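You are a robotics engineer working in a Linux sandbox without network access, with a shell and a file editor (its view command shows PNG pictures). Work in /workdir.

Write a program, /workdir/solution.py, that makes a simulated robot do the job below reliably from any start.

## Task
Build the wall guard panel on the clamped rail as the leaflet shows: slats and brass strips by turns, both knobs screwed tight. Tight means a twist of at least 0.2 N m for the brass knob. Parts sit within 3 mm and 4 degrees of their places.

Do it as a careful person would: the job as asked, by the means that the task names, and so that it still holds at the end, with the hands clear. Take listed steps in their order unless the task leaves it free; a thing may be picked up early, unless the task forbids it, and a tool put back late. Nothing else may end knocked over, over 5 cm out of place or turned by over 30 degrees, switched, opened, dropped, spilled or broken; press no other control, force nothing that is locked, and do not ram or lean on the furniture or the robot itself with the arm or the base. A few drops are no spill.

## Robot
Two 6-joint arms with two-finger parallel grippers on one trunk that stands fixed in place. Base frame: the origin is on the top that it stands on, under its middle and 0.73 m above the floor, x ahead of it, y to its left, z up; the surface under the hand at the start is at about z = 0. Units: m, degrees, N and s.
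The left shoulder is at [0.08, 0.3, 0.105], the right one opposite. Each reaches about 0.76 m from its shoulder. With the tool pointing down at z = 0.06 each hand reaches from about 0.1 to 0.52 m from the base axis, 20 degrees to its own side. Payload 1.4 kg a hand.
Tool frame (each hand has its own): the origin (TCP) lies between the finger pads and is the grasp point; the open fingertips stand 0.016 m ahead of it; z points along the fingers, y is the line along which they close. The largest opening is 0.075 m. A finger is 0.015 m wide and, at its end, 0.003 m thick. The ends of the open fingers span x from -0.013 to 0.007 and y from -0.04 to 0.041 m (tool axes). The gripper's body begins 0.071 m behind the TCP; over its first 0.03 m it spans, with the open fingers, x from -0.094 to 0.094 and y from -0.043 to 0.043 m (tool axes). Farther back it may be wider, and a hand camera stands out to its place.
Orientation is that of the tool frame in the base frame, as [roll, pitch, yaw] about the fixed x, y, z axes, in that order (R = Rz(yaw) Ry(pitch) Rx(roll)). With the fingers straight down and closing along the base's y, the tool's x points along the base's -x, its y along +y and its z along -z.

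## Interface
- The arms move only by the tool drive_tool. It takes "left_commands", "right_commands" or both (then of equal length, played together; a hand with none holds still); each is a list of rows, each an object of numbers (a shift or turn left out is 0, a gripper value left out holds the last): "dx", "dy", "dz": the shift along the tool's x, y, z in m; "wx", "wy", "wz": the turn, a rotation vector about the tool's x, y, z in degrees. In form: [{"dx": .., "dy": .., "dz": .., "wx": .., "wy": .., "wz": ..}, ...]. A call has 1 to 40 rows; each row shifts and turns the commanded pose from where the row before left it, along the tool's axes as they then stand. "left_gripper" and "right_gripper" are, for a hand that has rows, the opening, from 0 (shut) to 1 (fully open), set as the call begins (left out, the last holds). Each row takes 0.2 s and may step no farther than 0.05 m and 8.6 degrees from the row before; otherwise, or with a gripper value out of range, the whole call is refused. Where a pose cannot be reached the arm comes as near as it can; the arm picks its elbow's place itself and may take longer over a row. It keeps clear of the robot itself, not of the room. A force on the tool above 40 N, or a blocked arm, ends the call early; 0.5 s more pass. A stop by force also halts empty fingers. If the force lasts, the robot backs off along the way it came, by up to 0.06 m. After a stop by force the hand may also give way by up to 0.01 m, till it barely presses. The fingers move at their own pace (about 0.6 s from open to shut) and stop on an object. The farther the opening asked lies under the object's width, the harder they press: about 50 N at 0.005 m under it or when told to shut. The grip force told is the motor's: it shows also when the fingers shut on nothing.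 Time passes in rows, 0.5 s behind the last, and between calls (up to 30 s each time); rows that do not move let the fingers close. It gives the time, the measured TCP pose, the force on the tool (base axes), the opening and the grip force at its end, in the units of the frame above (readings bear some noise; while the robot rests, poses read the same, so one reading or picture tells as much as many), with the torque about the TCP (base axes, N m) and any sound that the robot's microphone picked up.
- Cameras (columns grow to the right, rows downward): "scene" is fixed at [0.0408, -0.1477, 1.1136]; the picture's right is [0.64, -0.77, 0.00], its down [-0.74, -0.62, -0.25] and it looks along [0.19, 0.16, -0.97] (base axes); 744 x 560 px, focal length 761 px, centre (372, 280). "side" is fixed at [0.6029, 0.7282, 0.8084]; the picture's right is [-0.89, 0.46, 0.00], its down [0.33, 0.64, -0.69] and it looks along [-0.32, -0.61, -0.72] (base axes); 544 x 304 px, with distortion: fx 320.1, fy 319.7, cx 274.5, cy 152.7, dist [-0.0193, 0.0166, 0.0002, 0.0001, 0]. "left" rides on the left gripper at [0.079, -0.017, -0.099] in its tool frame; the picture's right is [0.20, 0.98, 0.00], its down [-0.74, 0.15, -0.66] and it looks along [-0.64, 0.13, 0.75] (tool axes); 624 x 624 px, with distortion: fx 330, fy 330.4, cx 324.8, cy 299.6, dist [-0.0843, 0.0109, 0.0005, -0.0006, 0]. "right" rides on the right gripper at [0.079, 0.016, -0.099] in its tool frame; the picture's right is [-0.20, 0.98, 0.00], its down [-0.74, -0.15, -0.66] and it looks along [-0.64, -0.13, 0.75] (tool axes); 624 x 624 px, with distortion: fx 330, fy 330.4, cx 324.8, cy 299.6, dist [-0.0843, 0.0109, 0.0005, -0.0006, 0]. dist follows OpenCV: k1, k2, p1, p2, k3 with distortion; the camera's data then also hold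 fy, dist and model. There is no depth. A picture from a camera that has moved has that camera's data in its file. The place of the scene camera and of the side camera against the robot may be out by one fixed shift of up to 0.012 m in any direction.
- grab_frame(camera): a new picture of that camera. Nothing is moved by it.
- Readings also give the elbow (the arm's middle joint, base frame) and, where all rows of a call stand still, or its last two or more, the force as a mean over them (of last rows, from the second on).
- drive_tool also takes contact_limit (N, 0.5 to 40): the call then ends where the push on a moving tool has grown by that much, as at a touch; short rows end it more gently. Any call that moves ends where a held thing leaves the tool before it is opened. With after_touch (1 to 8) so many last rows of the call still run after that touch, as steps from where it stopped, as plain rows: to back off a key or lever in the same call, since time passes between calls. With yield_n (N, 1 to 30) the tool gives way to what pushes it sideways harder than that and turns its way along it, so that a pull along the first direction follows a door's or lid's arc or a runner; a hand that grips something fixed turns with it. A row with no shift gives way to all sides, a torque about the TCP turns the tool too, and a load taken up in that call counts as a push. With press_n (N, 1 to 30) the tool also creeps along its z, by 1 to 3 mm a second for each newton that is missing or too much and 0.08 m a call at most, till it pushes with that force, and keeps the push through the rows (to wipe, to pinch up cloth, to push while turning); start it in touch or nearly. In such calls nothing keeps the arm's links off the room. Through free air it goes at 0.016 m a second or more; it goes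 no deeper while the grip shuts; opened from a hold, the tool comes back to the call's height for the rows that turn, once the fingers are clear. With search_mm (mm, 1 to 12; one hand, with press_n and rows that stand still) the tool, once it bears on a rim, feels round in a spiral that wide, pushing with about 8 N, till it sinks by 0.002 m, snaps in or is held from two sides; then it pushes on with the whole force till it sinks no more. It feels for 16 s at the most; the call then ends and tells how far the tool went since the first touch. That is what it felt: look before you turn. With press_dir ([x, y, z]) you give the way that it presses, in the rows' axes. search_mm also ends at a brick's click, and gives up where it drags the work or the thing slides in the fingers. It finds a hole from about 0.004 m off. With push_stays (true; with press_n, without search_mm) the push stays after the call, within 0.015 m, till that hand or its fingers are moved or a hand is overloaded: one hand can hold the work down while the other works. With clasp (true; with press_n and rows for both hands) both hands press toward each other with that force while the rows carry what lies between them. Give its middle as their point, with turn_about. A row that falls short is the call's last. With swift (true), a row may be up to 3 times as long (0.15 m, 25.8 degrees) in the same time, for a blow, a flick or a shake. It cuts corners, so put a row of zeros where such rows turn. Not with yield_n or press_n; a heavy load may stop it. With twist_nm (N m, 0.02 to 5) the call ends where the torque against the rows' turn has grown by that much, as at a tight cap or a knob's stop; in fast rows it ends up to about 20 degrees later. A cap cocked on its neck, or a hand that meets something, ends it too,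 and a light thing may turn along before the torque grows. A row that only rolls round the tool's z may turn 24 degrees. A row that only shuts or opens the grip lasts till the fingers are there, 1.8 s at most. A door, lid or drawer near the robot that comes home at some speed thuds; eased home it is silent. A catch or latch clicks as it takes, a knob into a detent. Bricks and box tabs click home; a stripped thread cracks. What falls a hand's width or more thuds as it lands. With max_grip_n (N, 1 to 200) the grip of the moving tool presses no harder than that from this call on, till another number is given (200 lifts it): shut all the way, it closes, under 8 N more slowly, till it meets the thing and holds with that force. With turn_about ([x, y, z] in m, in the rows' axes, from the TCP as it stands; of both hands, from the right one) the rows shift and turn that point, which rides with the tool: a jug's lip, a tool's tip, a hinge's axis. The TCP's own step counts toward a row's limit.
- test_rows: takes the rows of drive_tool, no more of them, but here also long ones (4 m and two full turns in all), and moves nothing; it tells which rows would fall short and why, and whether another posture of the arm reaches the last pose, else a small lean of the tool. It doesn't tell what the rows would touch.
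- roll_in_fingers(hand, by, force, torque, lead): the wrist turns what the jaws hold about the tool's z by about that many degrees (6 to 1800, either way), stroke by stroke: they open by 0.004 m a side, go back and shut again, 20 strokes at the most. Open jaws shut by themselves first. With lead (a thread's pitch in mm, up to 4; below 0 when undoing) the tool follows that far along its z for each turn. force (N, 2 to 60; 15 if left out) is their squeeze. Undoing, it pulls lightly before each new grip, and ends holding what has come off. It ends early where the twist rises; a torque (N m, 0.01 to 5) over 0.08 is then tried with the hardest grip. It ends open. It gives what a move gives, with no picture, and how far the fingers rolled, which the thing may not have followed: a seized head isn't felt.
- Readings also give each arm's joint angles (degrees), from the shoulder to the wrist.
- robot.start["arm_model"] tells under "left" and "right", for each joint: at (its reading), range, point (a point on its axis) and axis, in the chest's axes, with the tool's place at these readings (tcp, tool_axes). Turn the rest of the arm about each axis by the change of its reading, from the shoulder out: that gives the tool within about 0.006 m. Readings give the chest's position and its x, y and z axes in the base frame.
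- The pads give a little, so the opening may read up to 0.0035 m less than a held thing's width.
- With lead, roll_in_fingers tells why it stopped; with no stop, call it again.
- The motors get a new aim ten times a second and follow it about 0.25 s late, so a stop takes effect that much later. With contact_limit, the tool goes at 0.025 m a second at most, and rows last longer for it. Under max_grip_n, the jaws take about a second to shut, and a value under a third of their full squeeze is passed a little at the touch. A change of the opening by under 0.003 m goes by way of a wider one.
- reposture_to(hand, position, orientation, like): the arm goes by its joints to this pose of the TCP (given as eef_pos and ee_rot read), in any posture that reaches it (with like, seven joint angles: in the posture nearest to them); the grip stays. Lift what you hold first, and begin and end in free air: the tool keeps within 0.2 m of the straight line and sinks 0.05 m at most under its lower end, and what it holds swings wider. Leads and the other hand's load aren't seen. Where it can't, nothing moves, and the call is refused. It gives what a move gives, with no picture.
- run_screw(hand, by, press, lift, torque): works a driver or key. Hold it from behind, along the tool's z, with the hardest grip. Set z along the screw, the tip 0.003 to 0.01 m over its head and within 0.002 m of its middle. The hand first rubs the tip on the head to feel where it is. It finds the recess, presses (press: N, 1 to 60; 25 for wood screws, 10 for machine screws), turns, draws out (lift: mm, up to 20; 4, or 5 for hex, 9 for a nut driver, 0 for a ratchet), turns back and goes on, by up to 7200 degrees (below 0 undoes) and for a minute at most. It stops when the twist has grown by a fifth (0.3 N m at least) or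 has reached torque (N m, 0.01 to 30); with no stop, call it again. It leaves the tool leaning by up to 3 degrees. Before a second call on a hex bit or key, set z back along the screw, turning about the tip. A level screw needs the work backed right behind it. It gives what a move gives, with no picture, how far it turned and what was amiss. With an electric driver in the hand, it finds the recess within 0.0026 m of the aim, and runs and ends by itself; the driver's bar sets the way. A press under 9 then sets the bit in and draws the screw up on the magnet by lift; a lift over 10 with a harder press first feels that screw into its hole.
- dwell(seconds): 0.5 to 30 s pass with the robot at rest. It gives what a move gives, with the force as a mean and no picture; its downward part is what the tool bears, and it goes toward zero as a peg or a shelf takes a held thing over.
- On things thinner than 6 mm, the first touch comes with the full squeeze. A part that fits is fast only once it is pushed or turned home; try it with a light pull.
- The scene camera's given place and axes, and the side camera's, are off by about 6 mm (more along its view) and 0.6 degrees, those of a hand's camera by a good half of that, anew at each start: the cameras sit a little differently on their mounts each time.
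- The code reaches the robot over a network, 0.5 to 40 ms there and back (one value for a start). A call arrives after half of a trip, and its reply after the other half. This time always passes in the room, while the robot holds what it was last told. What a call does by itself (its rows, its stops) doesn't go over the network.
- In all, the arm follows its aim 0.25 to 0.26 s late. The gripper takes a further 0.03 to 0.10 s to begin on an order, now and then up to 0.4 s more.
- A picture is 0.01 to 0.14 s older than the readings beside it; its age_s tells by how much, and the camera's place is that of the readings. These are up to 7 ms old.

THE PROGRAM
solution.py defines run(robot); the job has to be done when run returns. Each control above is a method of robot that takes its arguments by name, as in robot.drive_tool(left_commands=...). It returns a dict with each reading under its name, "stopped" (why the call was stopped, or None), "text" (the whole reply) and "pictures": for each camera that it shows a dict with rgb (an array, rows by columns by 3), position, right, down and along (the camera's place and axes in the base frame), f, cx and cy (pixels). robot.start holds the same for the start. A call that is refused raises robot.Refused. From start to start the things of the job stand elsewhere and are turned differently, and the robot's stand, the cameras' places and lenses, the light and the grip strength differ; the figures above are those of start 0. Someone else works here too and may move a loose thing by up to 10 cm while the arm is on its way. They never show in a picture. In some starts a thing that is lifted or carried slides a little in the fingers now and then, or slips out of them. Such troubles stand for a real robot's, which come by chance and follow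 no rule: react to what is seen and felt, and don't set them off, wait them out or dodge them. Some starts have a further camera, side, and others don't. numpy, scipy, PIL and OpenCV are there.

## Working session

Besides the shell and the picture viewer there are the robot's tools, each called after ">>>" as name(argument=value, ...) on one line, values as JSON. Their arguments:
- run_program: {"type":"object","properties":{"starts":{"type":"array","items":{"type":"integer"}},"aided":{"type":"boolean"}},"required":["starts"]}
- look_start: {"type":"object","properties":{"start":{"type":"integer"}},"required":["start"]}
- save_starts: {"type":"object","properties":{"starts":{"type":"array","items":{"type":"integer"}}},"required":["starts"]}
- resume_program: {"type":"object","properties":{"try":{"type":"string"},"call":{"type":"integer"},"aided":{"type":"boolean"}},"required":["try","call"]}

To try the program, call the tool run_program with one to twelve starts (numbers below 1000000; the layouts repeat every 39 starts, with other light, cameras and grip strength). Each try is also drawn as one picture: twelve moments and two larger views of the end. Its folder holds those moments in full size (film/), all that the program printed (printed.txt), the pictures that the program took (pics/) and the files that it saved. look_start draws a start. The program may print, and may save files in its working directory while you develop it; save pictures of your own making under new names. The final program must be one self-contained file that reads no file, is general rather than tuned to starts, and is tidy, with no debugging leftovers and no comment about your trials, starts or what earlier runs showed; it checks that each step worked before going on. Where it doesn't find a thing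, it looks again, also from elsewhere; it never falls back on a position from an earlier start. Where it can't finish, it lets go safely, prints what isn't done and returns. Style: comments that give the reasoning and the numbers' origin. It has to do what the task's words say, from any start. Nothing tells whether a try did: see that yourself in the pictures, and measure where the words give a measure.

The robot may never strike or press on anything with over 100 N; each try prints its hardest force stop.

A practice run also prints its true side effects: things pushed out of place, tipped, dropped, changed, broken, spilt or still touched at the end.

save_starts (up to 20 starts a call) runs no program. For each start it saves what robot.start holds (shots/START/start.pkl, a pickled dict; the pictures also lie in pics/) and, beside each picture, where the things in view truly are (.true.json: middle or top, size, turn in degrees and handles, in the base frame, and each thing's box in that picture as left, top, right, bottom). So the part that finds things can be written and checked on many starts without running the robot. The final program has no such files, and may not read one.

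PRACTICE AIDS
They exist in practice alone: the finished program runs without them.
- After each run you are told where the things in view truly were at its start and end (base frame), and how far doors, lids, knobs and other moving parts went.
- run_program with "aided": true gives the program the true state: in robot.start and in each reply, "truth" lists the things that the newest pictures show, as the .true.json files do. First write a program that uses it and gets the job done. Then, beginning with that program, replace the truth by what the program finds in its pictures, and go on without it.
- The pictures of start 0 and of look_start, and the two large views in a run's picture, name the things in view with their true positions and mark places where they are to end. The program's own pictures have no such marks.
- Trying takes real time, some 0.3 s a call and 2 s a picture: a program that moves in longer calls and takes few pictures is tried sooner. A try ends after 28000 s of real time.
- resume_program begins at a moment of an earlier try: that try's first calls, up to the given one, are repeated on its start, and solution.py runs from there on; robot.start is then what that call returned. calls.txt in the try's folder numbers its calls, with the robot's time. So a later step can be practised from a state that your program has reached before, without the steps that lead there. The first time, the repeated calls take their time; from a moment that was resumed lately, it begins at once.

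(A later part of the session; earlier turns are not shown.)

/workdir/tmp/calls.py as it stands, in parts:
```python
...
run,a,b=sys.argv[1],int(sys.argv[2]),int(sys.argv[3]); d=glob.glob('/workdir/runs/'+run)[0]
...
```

```bash
cd /workdir; cat src/30_vision.py; sed -n 28,80p src/40_arm.py
```

```text
# --------------------------------------------------------------------------------------- vision

def camera_pose(picture):
    axes = np.array([picture['right'], picture['down'], picture['along']]).T
    return pose(Rotation.from_matrix(axes).as_matrix(), picture['position'])


class Camera:
    """A fixed camera. Its errors (here: of its pose) are learnt from the pictures."""

    def __init__(self, name, picture):
        self.name, self.given = name, camera_pose(picture)
        self.errors = np.zeros(6)
        self.doubt = spread(0.8 * DEG, 12 * MM)     # the data sheet's 0.6 degrees, 6 and 12 mm

    def scatter(self, slopes):
        """Covariance of a picture's pose about what a perfect calibration would say."""
        return spread(0.01 * DEG, 0.1 * MM)

    def locate(self, given, errors):
        """Where the camera truly is when its place is given so."""
        return nudge(given, errors)


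class View:
    """A picture and the pose that it was taken from."""

    def __init__(self, camera, picture, robot_balls=None):
        self.camera, self.rgb, self.given = camera, picture['rgb'], camera_pose(picture)
        self.size = np.array(self.rgb.shape[1::-1])
        self.focal = np.array([picture['f'], picture.get('fy', picture['f'])])
        self.centre = np.array([picture['cx'], picture['cy']]) - 0.5
        self.dist = np.array(picture.get('dist', np.zeros(5)), float)
        self.predict()
        self.T = self.expected
        self.hide(robot_balls)

    def predict(self):
        """The pose that the calibration expects, and how it depends on the camera's errors."""
        errors = self.camera.errors
        self.expected = self.camera.locate(self.given, errors)
        self.slopes = np.array([offset(self.camera.locate(self.given, errors + step), self.expected)
                                for step in 1e-5 * np.eye(len(errors))]).T / 1e-5

    def hide(self, balls):
        """Depth map (at a quarter of the size) of the robot, which is given as balls x, y, z, radius."""
        self.robot_depth = np.full(self.size[::-1] // 4 + 1, 9, 'f4')
        if balls is None:
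            return
        centres = apply(inv(self.T), balls[:, :3])
        first = unit(np.cross(centres, [0.3, 1, 0]))
        second = unit(np.cross(centres, first))
        angles = np.linspace(0, 2 * np.pi, 10, endpoint=False)[:, None, None]
        rims = centres + (balls[:, 3:] + MM) * 1.05 * (np.cos(angles) * first + np.sin(angles) * second)
        outlines = np.clip(self.pixel(rims) / 4, -999, 999).astype(np.int32)
        for k in np.argsort(-centres[:, 2]):
            if centres[k, 2] > max(0.02, 0.5 * norm(centres[k]) - balls[k, 3]) and rims[:, k, 2].min() > 0:
                cv2.fillConvexPoly(self.robot_depth, outlines[:, k].copy(), centres[k, 2])

    def pixel(self, points):
        """Pixels of points in the camera's frame."""
        xy = points[..., :2] / np.maximum(points[..., 2:], MM)
        x, y, (k1, k2, p1, p2) = xy[..., 0], xy[..., 1], self.dist[:4]
        r2 = np.minimum(x * x + y * y, 3)
        skew = np.stack([2 * p1 * x * y + p2 * (r2 + 2 * x * x), p1 * (r2 + 2 * y * y) + 2 * p2 * x * y], -1)
        return (xy * (1 + k1 * r2 + k2 * r2 * r2)[..., None] + skew) * self.focal + self.centre

    def shows(self, points):
        """Pixels of points in the camera's frame, and which are in the picture and not behind the robot."""
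        pixels = self.pixel(points)
        inner = np.clip(pixels, 3, self.size - 4)
        cell = inner.astype(int) // 4
        depth = points[..., 2]
        return pixels, (inner == pixels).all(-1) & (depth > 0.02) & (depth < self.robot_depth[cell[..., 1], cell[..., 0]])


def cast(view, bodies, xy):
    """Follows rays (x/z, y/z) to the bodies or the table: depth, material, normal and body (-1: table)."""
    rays = np.c_[xy, np.ones(len(xy))]
    depth = view.T[2, 3] / np.maximum(-rays @ view.T[2, :3], 0.01)
    material, owner = np.full(len(rays), PLAIN), np.full(len(rays), -1)
    normal = np.tile([0, 0, 1.0], (len(rays), 1))

    def passing(among, corners):
        if corners[:, 2].min() < 5 * MM:
            return among if corners[:, 2].max() > 5 * MM else among[:0]
        flat, x, y = corners[:, :2] / corners[:, 2:], xy[among, 0], xy[among, 1]
        low, high = flat.min(0), flat.max(0)
        return among[(x > low[0]) & (x < high[0]) & (y > low[1]) & (y < high[1])]

    for k, body in enumerate(bodies):
        seen = inv(view.T) @ body.T
        near, eye = passing(np.arange(len(rays)), apply(seen, body.kind.corners)), inv(seen)
        for piece in body.kind.pieces if len(near) else ():
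            i = passing(near, apply(seen, piece.corners))
            if len(i):
                reach, facing = piece.hit(eye[:3, 3], rays[i] @ seen[:3, :3])
                first = reach < depth[i]
                i = i[first]
                depth[i], material[i], owner[i] = reach[first], piece.material, k
                normal[i] = facing[first] @ body.T[:3, :3].T
    return depth, material, normal, owner


class Edges:
    """Points on those edges of the wanted bodies that a view should show, a few pixels apart."""

    def __init__(self, view, wanted, bodies, spacing=4):
        to_camera, eye = inv(view.T), view.T[None, :3, 3]
        lines, owner = [], []
        for body in wanted:
            origin = apply(inv(body.T), eye)[0]
            lines.append(apply(to_camera @ body.T, np.concatenate([p.outline(origin) for p in body.kind.pieces])))
            owner.append(np.full(len(lines[-1]), bodies.index(body)))
        lines, owner = np.concatenate(lines), np.concatenate(owner)

        depth = np.maximum(lines[..., 2], 0.03)
        length = norm(np.diff(lines[..., :2] / depth[..., None], axis=1)[:, 0]) * view.focal[0]
        count = np.where(length > 1.5, np.clip(np.round(length / spacing), 1, 200), 0).astype(int)
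        line = np.repeat(np.arange(len(lines)), count)
        share = (np.arange(len(line)) - (np.cumsum(count) - count)[line] + 0.5) / count[line]
        share = share * depth[line, 0] / (share * depth[line, 0] + (1 - share) * depth[line, 1])
        along = lines[line, 1] - lines[line, 0]
        points = lines[line, 0] + share[:, None] * along
        pixels, shown = view.shows(points)
        points, along, pixels, owner = points[shown], along[shown], pixels[shown], owner[line[shown]]

        # A ray to either side tells whether the edge is hidden, and what differs across it.
        xy = points[:, :2] / points[:, 2:]
        aside = unit((along[:, :2] - xy * along[:, 2:])[:, ::-1] * [-1, 1]) * 0.8 / view.focal[0]
        depth, material, normal, met = (a.reshape(2, len(xy), *a.shape[1:])
                                        for a in cast(view, bodies, np.r_[xy - aside, xy + aside]))
        slack = 0.5 * MM + 4 * points[:, 2] / view.focal[0]
        keep = (depth.min(0) > points[:, 2] - slack) & ((met == owner) & (np.abs(depth - points[:, 2]) < slack)).any(0)
        keep &= ((material[0] != material[1]) | ((normal[0] * normal[1]).sum(1) < 0.8) | (met[0] != met[1])
                 | (np.abs(depth[0] - depth[1]) > 2 * slack))
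        points, along = points[keep], along[keep]

        self.view, self.owner, self.pixels = view, owner[keep], pixels[keep]
        self.points = apply(view.T, points)
        self.warmer = np.sign(WARMTH[material[1]] - WARMTH[material[0]])[keep]    # the more coloured side
        self.across = unit((view.pixel(points + 1e-3 * along) - self.pixels)[:, ::-1] * [-1, 1])
        self.gain = np.stack([((view.pixel(points + step) - self.pixels) * self.across).sum(1)
                              for step in 1e-5 * np.eye(3)], 1) @ view.T[:3, :3].T / 1e-5

    def slopes(self, origin):
        """Pixels across the edges for a change of the points' pose about the origin(s)."""
        return np.c_[np.cross(self.points - origin, self.gain), self.gain]

    def likeness(self, moves, blur):
        """For each of many rigid moves of the points: how well the outlines then follow the change of colour."""
        colour = cv2.resize(self.view.rgb, None, fx=0.5, fy=0.5, interpolation=cv2.INTER_AREA).astype('f4')
        tint = cv2.GaussianBlur((colour[..., 0] - colour[..., 2]) / (colour.mean(2) + 12), (0, 0), blur / 2)
        rise = np.dstack([cv2.Sobel(tint, -1, 1, 0), cv2.Sobel(tint, -1, 0, 1)]) * blur / 4
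        used = self.warmer != 0
        if not used.any():
            return np.zeros(len(moves))
        spots = self.view.pixel(apply(inv(self.view.T) @ moves, self.points[used])) / 2 - 0.25
        rise = cv2.remap(rise, np.clip(spots, -9, 9999).astype('f4'), None, cv2.INTER_LINEAR)
        return np.tanh((rise * self.across[used]).sum(-1) * self.warmer[used] * 3).sum(1)

    def strength(self, reach):
        """How much the picture looks like these edges, at every half pixel up to reach to both sides."""
        image = cv2.GaussianBlur(self.view.rgb.astype('f4'), (0, 0), 0.7)
        steps = np.arange(-reach - 1, reach + 1.1, 0.5)
        spots = (self.pixels[:, None] + steps[:, None] * self.across[:, None]).astype('f4')
        along = (1.5 * self.across[:, None, ::-1] * [1, -1]).astype('f4')
        colour = sum(cv2.remap(image, spots + k * along, None, cv2.INTER_LINEAR, borderMode=cv2.BORDER_REPLICATE)
                     for k in (-1, 0, 1)) / 3
        red, green, blue = colour[..., 0], colour[..., 1], colour[..., 2]
        light = (red + green + blue) / 3 + 12        # the 12 keeps the grain of dark places down
        level = cv2.blur(light, (9, 1))[:, 2:-2]
        bright, warm, hue, tint = (a[:, 4:] - a[:, :-4] for a in
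                                   (light, red - blue, green - (red + blue) / 2, (red - blue) / light))
        coloured = warm ** 2 + 2 * hue ** 2
        # An outline against the table must get warmer towards the part; a shadow's edge does not.
        outline = np.sqrt(bright ** 2 / 4 + coloured) * np.clip(self.warmer[:, None] * tint / 0.08, 0, 1)
        return np.where(self.warmer[:, None] != 0, outline, 0.8 * np.sqrt(bright ** 2 + coloured)) / level

    def candidates(self, reach):
        """For each point, the five best edges in the picture: their distance in pixels and their weight."""
        if not len(self.pixels):
            return np.zeros((0, 5)), np.zeros((0, 5))
        strength = self.strength(reach)
        before, here, after = strength[:, :-2], strength[:, 1:-1], strength[:, 2:]
        peak = (here > before) & (here >= after) & (here > 0.035)
        place = (np.arange(1, strength.shape[1] - 1) / 2 - reach
                 + peak * (before - after) / 4 / np.minimum(before - 2 * here + after, -1e-6))
        weight = peak * here / (here + 0.12) * np.sqrt(here / (strength.max(1, keepdims=True) + 1e-6))
        best = np.argsort(-weight, 1)[:, :5]
        return np.take_along_axis(place, best, 1), np.take_along_axis(weight, best, 1)


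def views_doubt(views):
    """Joint covariance of the views' poses: views of one camera share its calibration errors."""
    shared = np.block([[a.slopes @ a.camera.doubt @ b.slopes.T if a.camera is b.camera else np.zeros((6, 6))
                        for b in views] for a in views])
    return shared + linalg.block_diag(*[view.camera.scatter(view.slopes) for view in views])


def align(views, loose, bodies, reaches, marks=(), steady=False):
    """Moves the loose bodies ({body: covariance of its pose}) and, unless steady, the views until edges
    and pictures agree. Marks are bodies that stay put and help to place the views. Each round looks
    so many pixels to both sides. Returns the covariance of the result, views first."""
    moving = list(views) + list(loose)
    anchors = np.array([view.T if steady else view.expected for view in views] + [body.T for body in loose])
    prior = linalg.block_diag(1e12 * np.eye(6 * len(views)) if steady else np.linalg.inv(views_doubt(views)),
                              *[np.linalg.inv(doubt) for doubt in loose.values()])
    slots = np.array([moving.index(body) if body in loose else -1 for body in bodies])
    origins = np.array([body.T[:3, 3] for body in bodies])
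    for reach in reaches:
        values, columns, found = [], [], []
        for k, view in enumerate(views):
            edges = Edges(view, list(loose) + list(marks), bodies)
            slot = slots[edges.owner, None]
            values.append(np.c_[-edges.slopes(view.T[:3, 3]), edges.slopes(origins[edges.owner]) * (slot >= 0)])
            columns.append(np.c_[np.full_like(slot, 6 * k) + np.arange(6), 6 * np.maximum(slot, 0) + np.arange(6)])
            found.append(edges.candidates(reach))
        place, weight = (np.concatenate(a) for a in zip(*found))
        slopes = sparse.csr_matrix((np.concatenate(values).ravel(), np.concatenate(columns).ravel(),
                                    12 * np.arange(len(place) + 1)), (len(place), len(prior)))
        moved, change = offset(np.array([m.T for m in moving]), anchors).ravel(), np.zeros(len(prior))
        # Each point is drawn to its candidates by how near they are, with a pull that narrows step by step.
        for width in np.geomspace(0.45 * reach, max(0.5, 0.1 * reach), 8):
            miss = place - (slopes @ change)[:, None]
            pull = weight * np.exp(-0.5 * (miss / width) ** 2)
            scale = 1 / (pull.sum(1) + 0.2) / (1 + width ** 2) / 3      # neighbours err alike: a third each
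            normal = prior + (slopes.T @ sparse.diags(scale * pull.sum(1)) @ slopes).toarray()
            change += np.linalg.solve(normal, slopes.T @ (scale * (pull * miss).sum(1)) - prior @ (moved + change))
        for thing, step in zip(moving, change.reshape(-1, 6)):
            thing.T = nudge(thing.T, step)
    return np.linalg.inv(normal)


def learn(views, left_over=None):
    """Puts the aligned views' departure from their expected poses down to the cameras' errors. Given the
    covariance that the alignment left over, the calibration also becomes that much surer."""
    doubt = views_doubt(views)
    surprise = np.concatenate([offset(view.T, view.expected) for view in views])
    for camera in {view.camera for view in views}:
        slopes = np.concatenate([view.slopes if view.camera is camera else np.zeros((6, len(camera.errors)))
                                 for view in views])
        gain = np.linalg.solve(doubt, slopes @ camera.doubt).T
        camera.errors = camera.errors + gain @ surprise
        if left_over is not None:
            camera.doubt = camera.doubt - gain @ (doubt - left_over[:len(doubt), :len(doubt)]) @ gain.T
    for view in views:
        view.predict()


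def climb(score, doubt, blurs, count=600):
    """Cross-entropy search for the best scoring change, starting from draws with the given covariance."""
    best = np.zeros(len(doubt))
    for blur in blurs:
        draws = RANDOM.multivariate_normal(best, doubt, count, method='cholesky')
        elite = draws[np.argsort(-score(draws, blur))[:count // 12]]
        best, doubt = elite.mean(0), 0.8 * np.cov(elite.T) + 0.3 * doubt
    return best


def find_jig(views):
    """Tries the clamped rail all over the part of the table that both arms reach."""
    jig = Body(JIG, shift(0.38, -0.04))
    edges = [Edges(view, [jig], [jig], spacing=8) for view in views]
    places = grid(np.arange(0.25, 0.52, 0.006), np.arange(-0.26, 0.22, 0.006), np.array([-4, 0, 4]) * DEG)
    poses = shift(places[:, 0], places[:, 1]) @ spin('z', places[:, 2])
    scores = np.concatenate([sum(e.likeness(some @ inv(jig.T), 3) for e in edges) for some in np.array_split(poses, 10)])
    jig.T = poses[scores.argmax()]
    return jig


def aim_roughly(views, jig):
    """Brings the views of one uncalibrated camera near enough to their true poses for align to take over.
    All of them share the same few errors, so a chance match in one of them does not win."""
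    edges = [Edges(view, [jig], [jig], spacing=10) for view in views]
    doubt = views[0].camera.doubt.copy()
    doubt[3:5, 3:5] += np.eye(2) * (10 * MM) ** 2        # the rail's place is as yet only roughly known

    def score(errors, blur):
        return sum(e.likeness(e.view.T @ inv(nudge(e.view.expected, errors @ e.view.slopes.T)), blur) for e in edges)

    errors = climb(score, doubt, np.geomspace(9, 2.5, 12))
    for view in views:
        view.T = nudge(view.expected, view.slopes @ errors)
    pitch = np.arctan2(axes[..., 0, 2], axes[..., 2, 2])
    out = np.hypot(centre[..., 0], centre[..., 1]) - SHOULDER - WRIST * np.sin(pitch)
    up = centre[..., 2] - WRIST * np.cos(pitch)
    fore = np.hypot(FOREARM, ELBOW_CRANK)
    cosine = (out ** 2 + up ** 2 - UPPER_ARM ** 2 - fore ** 2) / (2 * UPPER_ARM * fore)
    bend = np.arccos(np.clip(cosine, -1, 1))
    shoulder = np.arctan2(out, up) - np.arctan2(fore * np.sin(bend), UPPER_ARM + fore * np.cos(bend))
    elbow = bend + np.arctan2(ELBOW_CRANK, FOREARM)
    return np.stack([swing, shoulder, elbow, (pitch - shoulder - elbow + np.pi) % (2 * np.pi) - np.pi,
                     -np.arcsin(np.clip(axes[..., 1, 2], -1, 1)), np.arctan2(axes[..., 1, 0], axes[..., 1, 1])], -1)


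def jacobian(q):
    """For each joint (rows): its axis, and how fast a turn about it moves the tool. Also the tool's position."""
    upper, fore, wrist, tool = np.moveaxis(links(q)[..., :3, :], -3, 0)
    centre, tip = tool @ inv(TOOL)[:, 3], tool[..., 3]
    axes = np.stack([0 * tip + [0, 0, 1], upper[..., 1], upper[..., 1], upper[..., 1], wrist[..., 0], tool[..., 2]], -2)
    points = np.stack([0 * tip, upper[..., 3], fore[..., 3], wrist[..., 3], centre, centre], -2)
    return np.concatenate([axes, np.cross(axes, tip[..., None, :] - points)], -1), tip


def sag(q):
    """What the joints give beyond their readings under the arm's weight: the shoulder and the wrist's yaw
    fall through their play, and the wrist bends. Torques (N m) are estimates from the links' sizes; play
    and give were measured with the hand cameras."""
    fore = q[..., 1] + q[..., 2]
    hand = fore + q[..., 3]
    yaw = 0.48 * np.sin(q[..., 4]) * np.cos(hand)
    wrist = (1.07 + 0.48 * np.cos(q[..., 4])) * np.sin(hand) - 0.23 * np.cos(hand)
    elbow = wrist + 4.93 * np.sin(fore) - 1.44 * np.cos(fore)
    shoulder = elbow + 8.5 * np.sin(q[..., 1])
    return DEG * np.stack([0 * yaw, 0.3 * np.tanh(shoulder / 0.2) + 0.02 * shoulder, 0.02 * elbow, 0.2 * wrist,
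                           0.1 * np.tanh(yaw / 0.05) + 0.2 * yaw, 0 * yaw], -1)


def joint_room(q):
    """How far the joints are from their ends, and from the two places where a small step of the tool takes a
    large one of theirs: the stretched elbow (14 degrees), and the wrist over the swing axis."""
    pitches = np.cumsum(q[..., 1:4], -1)
    out = SHOULDER + np.sin(pitches) @ [UPPER_ARM, FOREARM, WRIST] - ELBOW_CRANK * np.cos(pitches[..., 1])
    return np.min([np.minimum(q - LOWEST, HIGHEST - q).min(-1), (q[..., 2] - 24 * DEG) / 2, (out - 0.045) / 0.25], 0)


def row_of_balls(start, end, radius, count):
    return np.c_[np.linspace(start, end, count), np.full(count, radius)] * MM


def carry(T, balls):
    centres = apply(T, balls[..., :3])
    return np.concatenate([centres, np.broadcast_to(balls[..., 3:], centres.shape[:-1] + (1,))], -1)


def finger_balls():
```

```bash
cd /workdir; cat src/35_search.py; cat dev/lab.py
```

```text
# -------------------------------------------------------------------------------- finding parts

def colour_maps(view, jig):
    """For each pixel: how surely it is teak, how surely brass, and whether it counts, each from 0 to 255."""
    image = cv2.GaussianBlur(view.rgb.astype('f4'), (0, 0), 0.8) + 1
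    # The bare table makes up the greyer half of what lies around the rail, and gives the colour cast.
    table = grid(np.arange(-0.35, 0.1, 0.01), np.arange(-0.44, 0.44, 0.01), [0])
    pixels, shown = view.shows(apply(inv(view.T) @ jig.T, table))
    if shown.sum() > 50:
        samples = image[tuple(pixels[shown].round().astype(int).T[::-1])]
        samples = samples / samples.mean(1, keepdims=True)
        tint = samples[:, 0] - samples[:, 2]
        image /= np.median(samples[tint <= np.percentile(tint, 70)], 0)
    red, green, blue = np.moveaxis(image / (image.mean(2, keepdims=True) + 12), 2, 0)
    # Table, paper and the tan racks have a hue of 0 +- 0.012 on this scale, teak -0.075 and brass +0.11.
    hue = green - (red + blue) / 2 - 0.055 * (red - blue)
    coloured = np.clip((red - blue - 0.1) / 0.25, 0, 1)
    maps = np.dstack([coloured * np.clip((-hue - 0.01) / 0.03, 0, 1), coloured * np.clip((hue - 0.015) / 0.04, 0, 1),
                      np.ones_like(hue)])
    maps[0, 0] = 0
    return (255 * maps).astype('u1')


class Cloud:
    """The space over the bench as cubes; those that look like teak or brass from every side are filled."""

    STEP = 3 * MM

    def __init__(self, views, jig):
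        self.views, self.maps = views, [colour_maps(view, jig) for view in views]
        self.low = jig.T[:3, 3] + [-0.42, -0.47, self.STEP / 2]
        self.shape = (np.array([0.72, 0.98, 0.21]) / self.STEP).astype(int)
        self.cells = np.concatenate([self.carve(grid(slab, *map(np.arange, self.shape[1:])))
                                     for slab in np.array_split(np.arange(self.shape[0]), 60)])
        self.points = self.low + self.STEP * self.cells
        self.spots = [self.project(view, self.points) for view in views]
        self.free = np.ones(len(self.cells), bool)
        self.filled, brass = self.vote()
        self.shares = {TEAK: 1 - brass, BRASS: brass}

    @staticmethod
    def project(view, points):
        """Index of each point's pixel; that of the first pixel, which says nothing, where it is not shown."""
        pixels, shown = view.shows(apply(inv(view.T), points))
        return (pixels.round() @ [1, view.size[0]] * shown).astype('i4')

    def carve(self, cells):
        votes = np.zeros((len(cells), 3), 'f4')
        for view, maps in zip(self.views, self.maps):
            votes += maps.reshape(-1, 3)[self.project(view, self.low + self.STEP * cells)] / 255
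            alive = votes[:, 0] + votes[:, 1] > 0.6 * votes[:, 2] - 1.5
            cells, votes = cells[alive], votes[alive]
        return cells[votes[:, 0] + votes[:, 1] > 0.45 * votes[:, 2] + 0.5]

    def vote(self):
        """How surely each cube is filled, and how surely with brass."""
        teak, brass, seen = sum(maps.reshape(-1, 3)[spots] / 255 for maps, spots in zip(self.maps, self.spots)).T
        return (np.clip(((teak + brass) / (seen + 0.8) - 0.45) / 0.35, 0, 1),
                np.clip(2 * brass / (teak + brass + 1e-6) - 0.5, 0, 1))

    def remove(self, body):
        """Empties the body's place; the pixels that it covers now speak less for anything else."""
        # No view sees bare table past the space just before and behind the panel, so that only seems filled.
        for aside in np.array([0, -10, 10] if body.built else [0]) * MM:
            self.free &= body.distance(self.points + [aside, 0, 0]) > 2.5 * MM
        for view, maps in zip(self.views, self.maps):
            for piece in body.kind.pieces:
                corners = apply(inv(view.T) @ body.T, piece.corners)
                if piece.material in (TEAK, BRASS) and corners[:, 2].min() > 0.02:
                    outline = cv2.convexHull(view.pixel(corners).clip(-3000, 3000).round().astype('i4'))
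                    cv2.fillConvexPoly(maps, outline, 0)
                    cv2.polylines(maps, [outline], True, 0, 3)

    def field(self, material, but):
        """The cubes' filling with this material, but for the places of some bodies."""
        filled = (0.6 * self.filled + 0.4 * self.vote()[0]) * self.free * self.shares[material]
        for body in but:
            filled *= body.distance(self.points) > 2.5 * MM
        field = np.zeros(self.shape, 'f4')
        field[tuple(self.cells.T)] = filled
        return field

    def at(self, field, points):
        spots = np.moveaxis((points - self.low) / self.STEP, -1, 0)
        return ndimage.map_coordinates(field, spots, order=1, mode='grid-constant')

    def fit(self, field, kind, poses):
        """How well the kind's inside is filled at these poses, and a shell around it empty."""
        inside = grid(*[np.linspace(-1, 1, 16 if half > 0.05 else 3) * (half - 2.5 * MM) for half in kind.half])
        shell = np.concatenate([np.where(np.arange(3) == axis, side * (kind.half + 4 * MM), inside)
                                [side * inside[:, axis] > kind.half[axis] - 3 * MM] for axis in range(3) for side in (1, -1)])
        ends = shell[np.abs(shell).max(1) > kind.half.max() + MM]
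        filling = [self.at(field, apply(poses, points)).mean(-1) for points in (inside, shell, ends)]
        return filling[0] - 0.4 * filling[1] - 0.15 * filling[2]

    def best(self, kind, but):
        """The pose at which the kind fits the cloud best, or None."""
        field = self.field(kind.material, but)
        core = ndimage.uniform_filter(field, int(2 * kind.half.min() / self.STEP) - 1)
        filled = self.points[core[tuple(self.cells.T)] > 0.5]
        if len(filled) < 20:
            return None
        if kind is KNOB:
            # The nuts of the neighbouring job look alike; they stand 0.48 m to the left of the rail.
            places = filled[RANDOM.integers(len(filled), size=6000)]
            places[:, 1] = np.minimum(places[:, 1], self.low[1] + 0.47 + 0.435)
            poses = pose(np.eye(3), places)
        else:
            # Two filled cubes nearly a part's length apart propose its axis.
            a, b = filled.astype('f4')[RANDOM.integers(len(filled), size=(2, 600000))]
            apart = np.abs(norm(b - a) / kind.half.max() - 1.75) < 0.25
            a, b = a[apart], b[apart]
            if not len(a):
                return None
            joined = sum(self.at(core, a + share * (b - a)) for share in np.linspace(0, 1, 12))
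            a, b = (ends[np.argsort(-joined)[:150]] for ends in (a, b))
            axis = unit(b - a)
            level = unit(np.cross([1e-6, 0, 1], axis))
            poses = pose(np.stack([axis, level, np.cross(axis, level)], -1), (a + b) / 2)
            rolls = spin('x', np.arange(0, 180, 22.5) * DEG) @ spin('y', 90 * DEG) if kind is STILE else spin('x', np.r_[0, 90 * DEG])
            poses = (poses[:, None] @ rolls).reshape(-1, 4, 4)
        start = poses[self.fit(field, kind, poses).argmax()]
        doubt = Body(kind, start).doubt(3 * MM, 0.1 * kind.half.clip(0.02))
        T = nudge(start, climb(lambda draws, _: self.fit(field, kind, nudge(start, draws)), doubt, range(8), 150))
        return T if self.fit(field, kind, T) > 0.25 else None


def agreement(views, body, bodies):
    """The share of the body's edges that the views do show, of those that they should. The ends of a bar
    count by themselves as well, since its long edges look the same wherever it lies along them."""
    shown, ends = [], []
    for view in views:
        edges = Edges(view, [body], bodies)
        place, weight = edges.candidates(3)
        shown.append(np.minimum((weight * np.exp(-0.5 * place ** 2)).max(1, initial=0) / 0.2, 1))
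        ends.append(np.abs(unit(edges.gain) @ body.T[:3, :3] * body.kind.half).max(1) > 0.04)
    shown, ends = np.concatenate(shown), np.concatenate(ends)
    body.detail = f'{shown.sum() / (len(shown) + 10):.2f}/{len(shown)} e{shown[ends].sum() / max(ends.sum(), 1):.2f}/{ends.sum()}'  # dev
    # A knob's inner edges, brass on brass, are a tenth of all, and are often lost in its gloss.
    return min(shown.sum() / (len(shown) + 10) + 0.1 * (body.kind is KNOB), 0.3 + (shown[ends].sum() + 5) / (ends.sum() + 5))


def guesses(kind, T):
    """The ways in which a part can rest that the cloud cannot tell apart."""
    if kind is KNOB:
        level = np.array([np.eye(4), spin('x', np.pi)] + list(spin('z', np.arange(0, 360, 30) * DEG) @ spin('x', 90 * DEG)))
        return shift(*T[:3, 3]) @ level
    if kind is STILE:
        if abs(T[2, 2]) > 0.97:
            T = shift(T[0, 3], T[1, 3], np.clip(T[2, 3], 0.076, 0.082) if T[2, 3] < 0.095 else T[2, 3])
        return T @ spin('z', np.arange(0, 360, 30) * DEG)
    level = unit(np.cross([1e-6, 0, 1], T[:3, 0]))
    upright = pose(np.stack([T[:3, 0], level, np.cross(T[:3, 0], level)], -1), T[:3, 3])
    return [upright, upright @ spin('x', 90 * DEG)]


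def settle(views, body, bodies, poses):
    """Aligns the body from each of these poses and leaves it at the best. Returns whether it is really there."""
    views = sorted(views, key=lambda view: -len(Edges(view, [body], bodies).points))[:10]
    results = []
    for T in poses:
        body.T = T
        align(views, {body: body.doubt(3 * MM, 3 * MM)}, bodies, (8, 5, 3), steady=True)
        results.append((agreement(views, body, bodies), body.T))
    # Strips and knobs look much the same from all sides, and most stand upright. Of a strip, the grip will tell.
    favour = np.r_[0.05 * (body.kind in (STRIP, KNOB)), np.zeros(len(results) - 1)]
    share, T = results[np.argmax(favour + [share for share, _ in results])]
    body.all=[round(float(r[0]),2) for r in results]  # dev
    # Its edges may also be those of a part that is known already.
    middle = apply(T, ball_chain(body.kind)[:, :3])
    there = share > 0.72 and all((other.distance(middle) < 0).mean() < 0.3 for other in bodies if other.kind in KIT and other is not body)
    body.T = T if there else poses[0]
    return there


def find_parts(views, jig, known, wanted):
    """Finds the wanted parts ({kind: count}) among the known bodies, the large ones first. Returns them,
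    and the places that looked like a missing part but whose edges did not bear that out."""
    cloud, found, doubtful = Cloud(views, jig), [], []
    for body in known:
        cloud.remove(body)
    for kind in (RAIL, STILE, SLAT, STRIP, KNOB):
        missing, rejected = wanted.get(kind, 0), []
        while missing and len(rejected) < 4 and (T := cloud.best(kind, rejected)) is not None:
            body = Body(kind, T)
            if settle(views, body, known + found + [body], guesses(kind, T)):
                cloud.remove(body)
                found.append(body)
                missing -= 1
            else:
                rejected.append(Body(kind, T))
        doubtful += rejected[:missing]
    return found, doubtful
import os; os.environ['OMP_NUM_THREADS']=os.environ['OPENBLAS_NUM_THREADS']='1'
import sys; sys.path.insert(0,'/workdir/dev')
from sol import *
import sol,pickle,glob,json,time
cv2.setNumThreads(1)
np.set_printoptions(precision=2,suppress=True,linewidth=200)
FX={int(k)+39*j:v for k,v in json.load(open("/workdir/dev/fx.json")).items() for j in range(9)}
def load(run):
    run=glob.glob('/workdir/runs/'+run)[0]
    log=pickle.load(open(run+'/log.pkl','rb')); fs=sorted(glob.glob(run+'/pics/*.png'),key=lambda f:int(os.path.basename(f).split('_')[0]))
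    for c,p in log[0][2]['pictures'].items(): p['file']=run+f'/pics/000_{c}.png'
    fs=[f for f in fs if '/000_' not in f]
    for n,kw,r in log[1:]:
        for c,p in r.get('pictures',{}).items(): p['file']=fs.pop(0); assert c in p['file']
    return log
def rgb(p): p=dict(p); p['rgb']=np.ascontiguousarray(cv2.imread(p['file'])[...,::-1]); return p
def truth(start):
    T={}
    for f in sorted(glob.glob(f'/workdir/shots/{start%39}/pics/*.true.json')):
        for t in json.load(open(f))['things']: T[(t['name'],tuple(t['centre']))]=t
    return list(T.values())
KINDS={'grooved stile':STILE,'teak slat':SLAT,'brass strip':STRIP,'top rail':RAIL,'brass knob':KNOB}
def tbodies(start):
    return [Body(KINDS[t['name']],shift(*t['centre'])@spin('z',t['yaw']*DEG)@spin('x',t['tilt']*DEG if t['tilt']==90 else 0)) for t in truth(start) if t['name'] in KINDS and (t['tilt']<30 or t['tilt']==90)]
def show(v,bodies=(),balls=None,k=1.5,world=None):
    im=cv2.resize((255*(v.rgb[...,::-1]/255.)**0.65).astype('u1'),None,fx=k,fy=k,interpolation=cv2.INTER_CUBIC)
    if len(bodies):
        e=Edges(v,list(bodies),world or list(bodies)); pl,w=e.candidates(3); ok=(w*np.exp(-.5*pl**2)).max(1)>.1
        for p,o in zip(e.pixels,ok): cv2.circle(im,tuple(int(a) for a in((p+.5)*k-.5)*8),8,(0,255,0) if o else (255,0,255),-1,cv2.LINE_AA,3)
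    if balls is not None:
        m=cv2.resize((v.robot_depth<9).astype('u1'),None,fx=4*k,fy=4*k,interpolation=cv2.INTER_NEAREST)
        cv2.drawContours(im,cv2.findContours(m,cv2.RETR_LIST,cv2.CHAIN_APPROX_NONE)[0],-1,(0,255,255),1)
    return im
def sheet(ims,cols,f='/workdir/tmp/a.png'):
    h=max(i.shape[0] for i in ims);w=max(i.shape[1] for i in ims); ims=[np.pad(i,((0,h-i.shape[0]),(0,w-i.shape[1]),(0,0))) for i in ims]
    ims+=[0*ims[0]]*(-len(ims)%cols); cv2.imwrite(f,np.vstack([np.hstack(ims[i:i+cols]) for i in range(0,len(ims),cols)]))
def survey_views(run):
    log=load(run)
    class R: start=log[0][2]
    arms={n:Arm(R,n) for n in('left','right')}; cams={n:a.camera for n,a in arms.items()}
    for c,p in R.start['pictures'].items(): cams.setdefault(c,Camera(c,p))
    V=[]
    for n,kw,r in log[1:]:
        if 'time' in r:
            for a in arms.values(): a.read(r)
        for c,p in r.get('pictures',{}).items():
            v=View(cams[c],rgb(p)); v.state={n:(a.q,a.opening) for n,a in arms.items()}; V.append(v)
    def rehide():
        for v in V:
            for n,a in arms.items(): a.q,a.opening=v.state[n]
            v.hide(np.concatenate([a.balls()[slice(ARM_COUNT,-10) if n==v.camera.name else slice(None)] for n,a in arms.items()]+[MAST_BALLS]))
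    rehide()
    return arms,V,rehide
def calibrated(s):
    arms,V,rehide=survey_views(f'007_start{s}'); V=V[:24]
    Ts,J,err=pickle.load(open(f'/workdir/tmp/cal{s}.pkl','rb'))
    for v,T in zip(V,Ts): v.camera.errors=err[v.camera.name]; v.predict(); v.T=T
    rehide(); return arms,V,Body(JIG,J),rehide
def zoom(v,P,bodies,world=None,r=60,k=4,gam=.65):
    c=v.pixel(apply(inv(v.T),np.array([P]))[0]).round().astype(int); M=np.array([[k,0,-(c[0]-r)*k+(k-1)/2],[0,k,-(c[1]-r)*k+(k-1)/2]],float)
    im=cv2.warpAffine((255*(v.rgb[...,::-1]/255.)**gam).astype('u1'),M,(2*r*k,2*r*k),flags=cv2.INTER_CUBIC)
    if len(bodies):
        e=Edges(v,list(bodies),world or list(bodies),spacing=3)
        for p in e.pixels: cv2.circle(im,tuple(int(a) for a in (M@[*p,1])*8),7,(255,0,0),-1,cv2.LINE_AA,3)
    return im
def nearest(V,P,n):
    d=[norm(v.T[:3,3]-P)/v.focal[0] if v.shows(apply(inv(v.T),np.array([P])+[[0,0,0],[.01,0,0],[0,.01,0],[-.01,-.01,0]]))[1].all() else 9 for v in V]
    return [V[i] for i in np.argsort(d)[:n]]
def world(s):
    """arms (uncalibrated), jig, room, parts of layout s from the truth"""
    st=pickle.load(open(f'/workdir/shots/{s}/start.pkl','rb'))
    class R: start=st
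    arms=[Arm(R,n) for n in('left','right')]; jig=Body(JIG,shift(*FX[s]))
    room=[Body(TABLE,jig.T),Body(ROOM,jig.T),Body(LEAFLET,jig.T@shift(.115)@spin('y',35*DEG))]
    f=f'/workdir/tmp/parts{s}.pkl'
    if os.path.exists(f):
        G=shift(*FX[s])@inv(pickle.load(open(f'/workdir/tmp/cal{s}.pkl','rb'))[1]); K={k.name:k for k in KIT}
        P=[Body(K[n],G@T) for n,T in pickle.load(open(f,'rb'))]; B=tbodies(s)
        P=[next((b for b in B if b.kind is p.kind and norm(b.T[:3,3]-p.T[:3,3])<.01),p) if p.kind is not STILE else p for p in P]
    else: P=tbodies(s)
    return arms,jig,room,P
def describe(p):
    if p is None: return '--'
    T=p.part.T@p.grasp; U=p.route.poses[p.last]@p.grasp; L=2 if p.part.kind is KNOB else p.part.kind.half.argmax(); c=apply(p.grasp,np.array([[-MM,0,.012]]))[0]
    return f"{p.arm.name[0]}{p.cost:.1f}(t{np.arccos(-T[2,2])/DEG:.0f}/{np.arccos(-U[2,2])/DEG:.0f} u{abs(c[L])/MM:.0f} w{p.width/MM:.0f}"+(f" fall{(p.route.poses[p.last]-p.route.poses[-1])[2,3]/MM:.0f}" if p.last<len(p.route.poses)-1 else '')+')'
def state(run,snap,call):
    """job as of snapshot, arms as read at the given call"""
    d=glob.glob('/workdir/runs/'+run)[0]; S=pickle.load(open(f'{d}/snap{snap}.pkl','rb')); log=pickle.load(open(d+'/log.pkl','rb'))
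    class R: start=S['start']; Refused=ValueError
    job=Job(R); K={k.name:k for k in KIT}; job.jig=Body(JIG,S['jig']); job.furnish()
    for n,T,b,st in S['parts']: p=Body(K[n],T); p.built,p.staged=b,st; job.parts.append(p)
    for c in job.fixed+[a.camera for a in job.arms]: c.errors,c.doubt=S['cams'][c.name]
    for a,(aim,droop,drag,seat) in zip(job.arms,S['arms']):
        a.aim,a.droop,a.drag,a.camera.seat=aim,droop,drag,seat
        if aim.shape==(4,4): e=a.camera.errors; a.camera.errors=np.r_[e[6:12],-e[:6],e[12:]]; a.aim=joints(inv(a.mount)@aim); P=np.eye(18)[np.r_[6:12,0:6,12:18]]*np.repeat([1,-1,1],6)[:,None]; a.camera.doubt=P@a.camera.doubt@P.T
    for n,kw,r in log[:call+1]:
        if 'time' in r and 'left_eef_pos' in r:
            for a in job.arms: a.read(r)
    return job,log
def picture(job,f):
    p=json.load(open(f[:-4]+'.json')); p['rgb']=np.ascontiguousarray(cv2.imread(f)[...,::-1]); name=f[:-4].split('_')[-1]
    v=View({c.name:c for c in job.fixed+[a.camera for a in job.arms]}[name],p); return v
def draw_balls(im,v,B,k=1,col=(0,255,255)):
    c=apply(inv(v.T),B[:,:3]); P=v.pixel(c)
    for p,d,r in zip(P,c,B[:,3]):
        if d[2]>.02 and abs(p).max()<3000: cv2.circle(im,tuple(int(a) for a in (p+.5)*k),int(r/norm(d)*v.focal[0]*k),col,1,cv2.LINE_AA)
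    return im
```

```bash
cd /workdir; ls runs/022_start63 | head -100 | tr '\n' ' '; echo; cat tmp/ctx.py; grep -n "" runs/022_start63/notes.txt | awk -F: '{print}' | sed -n '/^[0-9]*: *6[0-9][0-9] /,$p' | head -70 | cut -c1-230
```

```text
calls.txt film film.png log.pkl n0072_take.jpg n0085_load.jpg n0094_load.jpg n0099_load.jpg n0111_seat.jpg n0119_take.jpg n0130_load.jpg n0136_load.jpg n0147_load.jpg n0153_load.jpg n0159_load.jpg n0166_load.jpg n0176_load.jpg n0188_seat.jpg n0194_take.jpg n0204_load.jpg n0212_load.jpg n0222_load.jpg n0232_seat.jpg n0241_take.jpg n0253_load.jpg n0257_load.jpg n0267_load.jpg n0277_seat.jpg n0284_take.jpg n0295_load.jpg n0301_load.jpg n0309_load.jpg n0318_seat.jpg n0322_take.jpg n0380_take.jpg n0389_take.jpg n0399_load.jpg n0405_load.jpg n0413_load.jpg n0421_seat.jpg n0426_take.jpg n0437_load.jpg n0446_load.jpg n0458_load.jpg n0467_seat.jpg n0472_take.jpg n0529_take.jpg n0539_load.jpg n0546_load.jpg n0558_load.jpg n0565_seat.jpg n0569_take.jpg n0580_load.jpg n0586_load.jpg n0593_load.jpg n0600_seat.jpg n0605_take.jpg n0616_load.jpg n0622_load.jpg n0628_load.jpg n0636_load.jpg n0649_seat.jpg n0656_take.jpg n0717_take.jpg n0726_load.jpg n0731_load.jpg n0739_load.jpg n0748_seat.jpg n0807_take.jpg n0819_load.jpg n0827_load.jpg n0838_load.jpg n0844_seat.jpg n0851_take.jpg n0861_load.jpg n0866_load.jpg n0873_load.jpg n0882_load.jpg n0888_seat.jpg n0892_take.jpg n0904_load.jpg n0911_load.jpg n0916_load.jpg n0924_load.jpg n0931_load.jpg n0944_load.jpg n0949_seat.jpg n0953_take.jpg n0963_load.jpg n0971_load.jpg n0977_load.jpg n0981_load.jpg n0986_load.jpg n0994_seat.jpg n1000_take.jpg n1015_load.jpg n1021_load.jpg n1142_knob.jpg n1150_take.jpg n1165_load.jpg 
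"""notes around each setback: python tmp/ctx.py RUN [before] [after] [which]"""
import sys
L=[l.rstrip() for l in open(f'/workdir/runs/{sys.argv[1]}/notes.txt') if not l.startswith('SNAP') and not l.startswith('   at')]
b=int(sys.argv[2]) if len(sys.argv)>2 else 6; a=int(sys.argv[3]) if len(sys.argv)>3 else 3
I=[i for i,l in enumerate(L) if l.startswith('Setback')]
if len(sys.argv)>4: I=[I[int(k)] for k in sys.argv[4].split(',')]
last=-1
for i in I:
    if i-b>last+1: print('...')
    for j in range(max(i-b,last+1),min(i+a+1,len(L))):
        l=L[j]; print(l.split('|')[0][:175]); last=j
193: 600 1184s seat  l w20.0 g0 F[-0.7  0.4  0.3] T[ 0 -5  0] 0.85/281 e0.69/4 [-0.3 -0.7 -0.3  0.8  0.3 -1.8] l0.6 r1.1
194:SNAP 600
195:SNAP 600
196: 605 1198s take  brass strip [ -20. -282.   11.] r3.6(t25/25 u20 w10 fall0) 0.85/188 e0.85/24 [-0.   0.1 -0.2  0.  -0.2  0.2] r0.4
197: 609 1205s grip  r w9.1 g54 F[-0.4 -0.3  0.5] T[-1 -1  3]
198: 616 1215s load  r w9.1 g54 F[-0.3  0.1 -1.7] T[ 1 -1  3] 0.94/338 e0.89/48 [-0.2  0.5  0.1 -0.8 -0.5  1.6] r0.5 l1.1 s0.2
199: 622 1222s wide  0.83 0.76 0.83/310 e0.57/37 [ 4.1 -0.6  1.3  2.5  7.  -6.6]
200: 622 1222s load  r w9.1 g54 F[-0.2  0.1 -1.1] T[1 4 3] 0.83/310 e0.57/37 [ 3.7 -1.1  1.2  2.3  6.1 -5.9] r0.8 l1.0 s1.6
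201: 622 1222s lined [  6.5   7.3 -14.2   1.4   6.    0.5]
202: 628 1229s wide  0.83 0.77 0.84/307 e0.59/40 [0.4 0.1 0.  0.7 0.1 0.2]
203: 628 1229s load  r w9.1 g54 F[ 0.3  0.2 -1.1] T[-3  1  0] 0.84/307 e0.59/40 [ 0.1 -0.6 -0.1  0.6 -0.2  0.5] r1.2 l1.0 s1.2
204: 628 1229s lined [ 1.8  0.3 -0.2  2.2  0.3  0.4]
205: 631 1236s entry [-0.1  0.1 -0.2  0.4 -0.3 -0.3] r w9.0 g54 F[-0.4  0.3 -0.7] T[ 0 -3 -2]
206: 632 1238s entry [-0.2  0.2 -0.2  0.3  1.2 -0.8] r w9.0 g54 F[1.  1.4 0.7] T[-3  1  0]
207: 633 1240s entry [ 0.2  0.2 -0.   0.1 -0.1  1. ] r w9.0 g55 F[-1.3 -0.4 -1. ] T[0 2 3]
208: 636 1240s load  r w9.0 g55 F[-1.3 -0.4 -1. ] T[0 2 3] 0.87/272 e0.85/27 [-0.4 -0.4  0.  -0.8 -0.2  0.5] r1.0 l1.1 s1.1
209: 636 1240s in    [0.7 0.2 1.5 1.  0.2 1.2]
210: 637 1243s down  [ 0.8 -1.   0.2 -0.6 -0.7  6.3] r w9.0 g54 F[1.  1.5 2.5] T[-23  -1   1] 33.80 0
211: 638 1246s down  [ 0.7 -0.9  0.2 -1.4 -0.3  7.1] r w9.0 g54 F[-1.7 -1.6  1.7] T[-29   2   0] 23.34 0
212: 639 1248s down  [ 1.9 -2.   0.1 -0.6 -0.8 20.4] r w9.1 g55 F[0.  0.7 8.5] T[-32   4   5] 23.41 0
213: 640 1252s down  [ 1.6 -1.   1.   2.3  2.4  7.5] r w9.1 g54 F[1.2 0.5 1.3] T[19 -2 -3] 22.87 1
214: 641 1254s down  [ 1.3 -0.6 -0.5 -0.8  0.5  8.4] r w9.0 g54 F[ 1.4 -0.3  2.6] T[-2  1 13] 22.47 2
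215: 642 1257s down  [ 1.3 -0.9  0.9  2.7 -0.8  9.1] r w9.0 g54 F[0.2 1.  4.6] T[-15  -1   8] 22.82 3
216: 643 1260s down  [ 0.7 -0.7  1.1  1.3 -0.8  8.8] r w9.0 g54 F[ 1.1 -0.3  4.7] T[-10  -2  -2] 21.31 4
217: 644 1263s down  [ 1.  -1.3  0.1  1.  -1.2 10.3] r w9.0 g54 F[0.6 1.  3.6] T[-28   0   6] 22.04 5
218: 645 1266s down  [ 0.8 -0.9 -0.9  0.9 -0.7  9.7] r w9.0 g54 F[1.7 2.4 6.2] T[-38   5   7] 21.68 6
219: 649 1270s wide  0.33 0.41 0.48/175 e0.68/9 [ -6.3  -3.6  -1.6   9.7  16.1 -10.9]
220: 649 1270s seat  r w20.0 g0 F[-0.2  0.5 -0.2] T[ 1 -2 -3] 0.48/175 e0.68/9 [0. 0. 0. 0. 0. 0.] r1.2 l1.8
221: 649 1270s wide  0.66 0.59 0.66/160 e0.56/9 [  2.1  -5.    2.2   4.3  18.1 -12.9]
222: 649 1270s seat  r w20.0 g0 F[-0.2  0.5 -0.2] T[ 1 -2 -3] 0.66/160 e0.56/9 [ 0.7 -0.9 -0.8  2.8 -0.5 20.8] r1.2 l1.8
223:SNAP 649
224: 656 1295s wide  0.17 0.32 0.39/175 e0.11/36 [ -6.9   5.4 -47.2  -4.4   4.1  -2.2]
225: 656 1295s take  brass strip [  3.  -0. 158.] l3.2(t91/90 u0 w12 fall9) 0.39/175 e0.11/36 [-0.  0.  0.  0.  0.  0.] l3.3
226:Setback: the brass strip is not where it was
227:   at 656
228: 711 1398s again ('brass strip', '0.48/1610 e0.71/22') | 0.93/1719 e0.89/409 0.89/971 e0.96/91 0.88/1141 e0.91/54 0.48/1610 e0.71/22 0.89/349 e0.00/0 0.92/383 e0.00/0
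229: 711 1398s found 15 ('brass strip', [328.0, 29.0, 159.0], [0.91, 0.82], '0.82/1717 e0.86/85') 0
230:SNAP 711
231: 717 1434s take  brass strip [  3.  -6. 158.] r3.3(t89/90 u1 w12 fall9) 0.91/184 e1.00/3 [ 0.   0.   1.4  1.1 -0.7 -0.3] r1.5
232: 721 1442s grip  r w11.2 g55 F[ 0.3 -0.3  0.5] T[-13   0  -1]
233: 726 1446s load  r w11.1 g54 F[0.  0.  0.1] T[-1  5 -1] 0.92/485 e1.00/25 [ 0.4  0.4 -1.6  0.1 -1.6 -1. ] r1.0 l0.7 s0.9
234: 731 1451s load  r w11.1 g54 F[-0.9 -0.9  0.7] T[-1  0 -1] 0.88/466 e0.89/26 [-0.1 -0.3 -0.  -1.2 -0.4 -0.7] r1.3 l0.8 s1.0
235: 731 1451s lined [-0.4 -0.3 -0.6 -0.4 -0.3 -2.6]
236: 734 1457s entry [ 0.2 -0.1  0.   0.2 -0.4  2. ] r w11.1 g54 F[ 0.2 -0.4 -0.9] T[-1  1  0]
237: 735 1459s entry [ 0.2 -0.1 -0.1  0.6  0.5  0.7] r w11.1 g54 F[0.1 1.1 0.1] T[-1  5 -1]
238: 736 1462s entry [ 0.1 -0.2 -0.1  0.7 -1.   1.9] r w11.1 g54 F[-0.4  0.7  0.1] T[-2 -2 -3]
239: 739 1462s load  r w11.1 g54 F[-0.4  0.7  0.1] T[-2 -2 -3] 0.86/459 e0.80/18 [ 0.1 -0.5  0.2  0.7 -0.7 -0.5] r2.1 l0.7 s0.3
240: 739 1462s in    [ 2.  -1.2  1.3  1.9 -1.2  1.9]
241: 740 1464s down  [ 0.6 -0.2 -0.3  0.1 -1.3  1.8] r w11.1 g54 F[-2.  -2.9 -0.5] T[ 0 -2 24] 19.92 0
242: 741 1467s down  [ 2.6 -0.6 -0.7 -0.1 -1.3  7.9] r w11.1 g54 F[-0.6 -2.4  0.4] T[ 7 -1 11] 13.82 0
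243: 742 1469s down  [ 2.8 -0.4 -0.7 -0.4 -1.1  8.1] r w11.1 g54 F[-0.2 -1.1 -0.4] T[4 1 2] 11.82 0
244: 743 1472s down  [ 0.7 -0.1 -1.3 -0.9 -0.9  3. ] r w11.1 g54 F[-0.3 -1.1 -0.7] T[ 5 -2 19] 4.28 1
245: 744 1474s down  [ 0.6 -0.1 -0.8  0.2 -1.5  3.1] r w11.1 g54 F[ 0.1 -1.2 -0.1] T[ 2  1 -1] 2.42 0
246: 748 1478s wide  0.56 0.65 0.72/404 e0.00/0 [ -0.2   2.   -0.5  -0.9   2.2 -12.1]
247: 748 1478s seat  r w22.1 g0 F[ 0.4  0.3 -2.2] T[ 1 -1  1] 0.72/404 e0.00/0 [0. 0. 0. 0. 0. 0.] r1.3 l0.8
248: 748 1478s wide  0.23 0.30 0.37/329 e0.00/1 [-0.8  1.3  0.6 12.6  3.2  5.1]
249: 748 1478s seat  r w22.1 g0 F[ 0.4  0.3 -2.2] T[ 1 -1  1] 0.37/329 e0.00/1 [ 0.6 -0.1 -0.8  0.2 -1.6 10.1] r1.2 l1.0
250:Setback: the brass strip is not seen where it was put
251:   at 748
252:   SOUND 751 heard: thud
253: 802 1576s again ('brass strip', '0.38/1538 e0.86/11') | 0.93/1783 e0.89/414 0.88/984 e0.97/90 0.87/1122 e0.91/54 0.89/345 e0.00/0 0.92/379 e0.00/0 0.38/1538 e0.86/11
254: 802 1576s found 15 ('brass strip', [415.0, -53.0, 3.0], [0.86, 0.94], '0.94/999 e0.95/50') 0
255:SNAP 802
256: 807 1605s wide  0.67 0.59 0.66/187 e1.00/4 [ 0.6  1.1  0.2 -0.8  0.9 -2. ]
257: 807 1605s take  brass strip [ 88. -87.   3.] r4.6(t4/90 u0 w12 fall9) 0.66/187 e1.00/4 [ 0.  -0.   0.  -1.2  0.   0.1] r2.1
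258: 811 1613s grip  r w11.2 g54 F[ 0.1 -0.4  0.5] T[-2 -1  0]
259: 819 1627s load  r w11.1 g54 F[ 0.3  0.5 -1.4] T[-6 -3  0] 0.90/482 e0.95/17 [-0.7 -0.   0.4 -1.7 -1.2  0.2] r1.7 l1.4 s1.1
260: 827 1637s wide  0.83 0.74 0.81/545 e1.00/16 [ 0.1 -1.6 -0.2  0.2 -0.8  1.5]
261: 827 1637s load  r w11.1 g55 F[ 0.  -0.3 -1.3] T[0 0 2] 0.81/545 e1.00/16 [ 0.1 -0.2 -0.1  0.2 -0.7  1.4] r0.5 l1.5 s1.1
262: 827 1637s lined [-1.2  0.2 -0.7  0.8  0.1  0.1]
```

```bash
cd /workdir; python - <<'E'
import cv2,numpy as np
ims=[cv2.imread(f'runs/022_start63/{n}.jpg') for n in ('n0636_load','n0649_seat','n0739_load','n0748_seat')]
print([i.shape for i in ims])
w=max(i.shape[1] for i in ims)
cv2.imwrite('tmp/a.png',np.vstack([np.pad(i,((0,0),(0,w-i.shape[1]),(0,0))) for i in ims]))
E
python tmp/calls.py 022_start63 744 754 | cut -c1-250
```

```text
[(624, 1992, 3), (624, 1248, 3), (624, 1992, 3), (624, 1248, 3)]
744 1474s drive r 7 q [ 76.6  19.6 135.7 -67.2  60.3 -87.3] lag [ 0.6 -0.1  0.5  0.5 -0.3  0.4] p [310.  35. 158.] F [ 0.1 -1.2 -0.1] w11.1  
745 1475s drive r 2 q [ 76.6  19.6 136.  -67.4  59.7 -87.6] lag [ 0.7 -0.1  0.2  0.8  0.3  0.7] p [310.  36. 157.] F [-0.7 -0.1 -1.2] w22.1  
746 1478s drive r 12 q [ 76.6  11.6 132.5 -56.1  60.3 -87.4] lag [ 0.5 -0.7 -0.4  1.3  0.7  0.9] p [311.  35. 203.] F [ 0.4  0.3 -2.2] w22.1  
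747 grab_frame {'camera': 'right'}
748 grab_frame {'camera': 'left'}
749 1483s drive l 16 q [  1.2 -35.   91.5  76.    2.5   3.3] lag [-0.9 -0.2  0.   0.1 -0.7 -0.8] p [247. 299. 312.] F [-0.1 -0.3  0.2] w27.9  
750 1485s drive r 7 q [ 76.6   6.9 116.9 -31.1  57.3 -89. ] lag [ 0.5 -0.7 -0.6  2.  -0.1  0.9] p [316.  66. 274.] F [-0.2  0.2 -0.7] w22.1  
751 1490s drive r 24 q [  0.3 -36.4  91.2  74.9  -0.8   1.4] lag [ 1.6  0.3 -1.2  1.6  1.5  1. ] p [ 246. -296.  320.] F [-0.8  0.  -0.4] w22.1  ['heard: thud']
752 1492s drive l 3 q [  0.9 -35.1  91.5  75.9   2.4   3.3] lag [-1.3 -0.3  0.1  0.1 -1.3 -1.1] p [247. 299. 312.] F [-0.3  0.4 -0.5] w27.9  
753 grab_frame {'camera': 'scene'}
754 grab_frame {'camera': 'side'}
```

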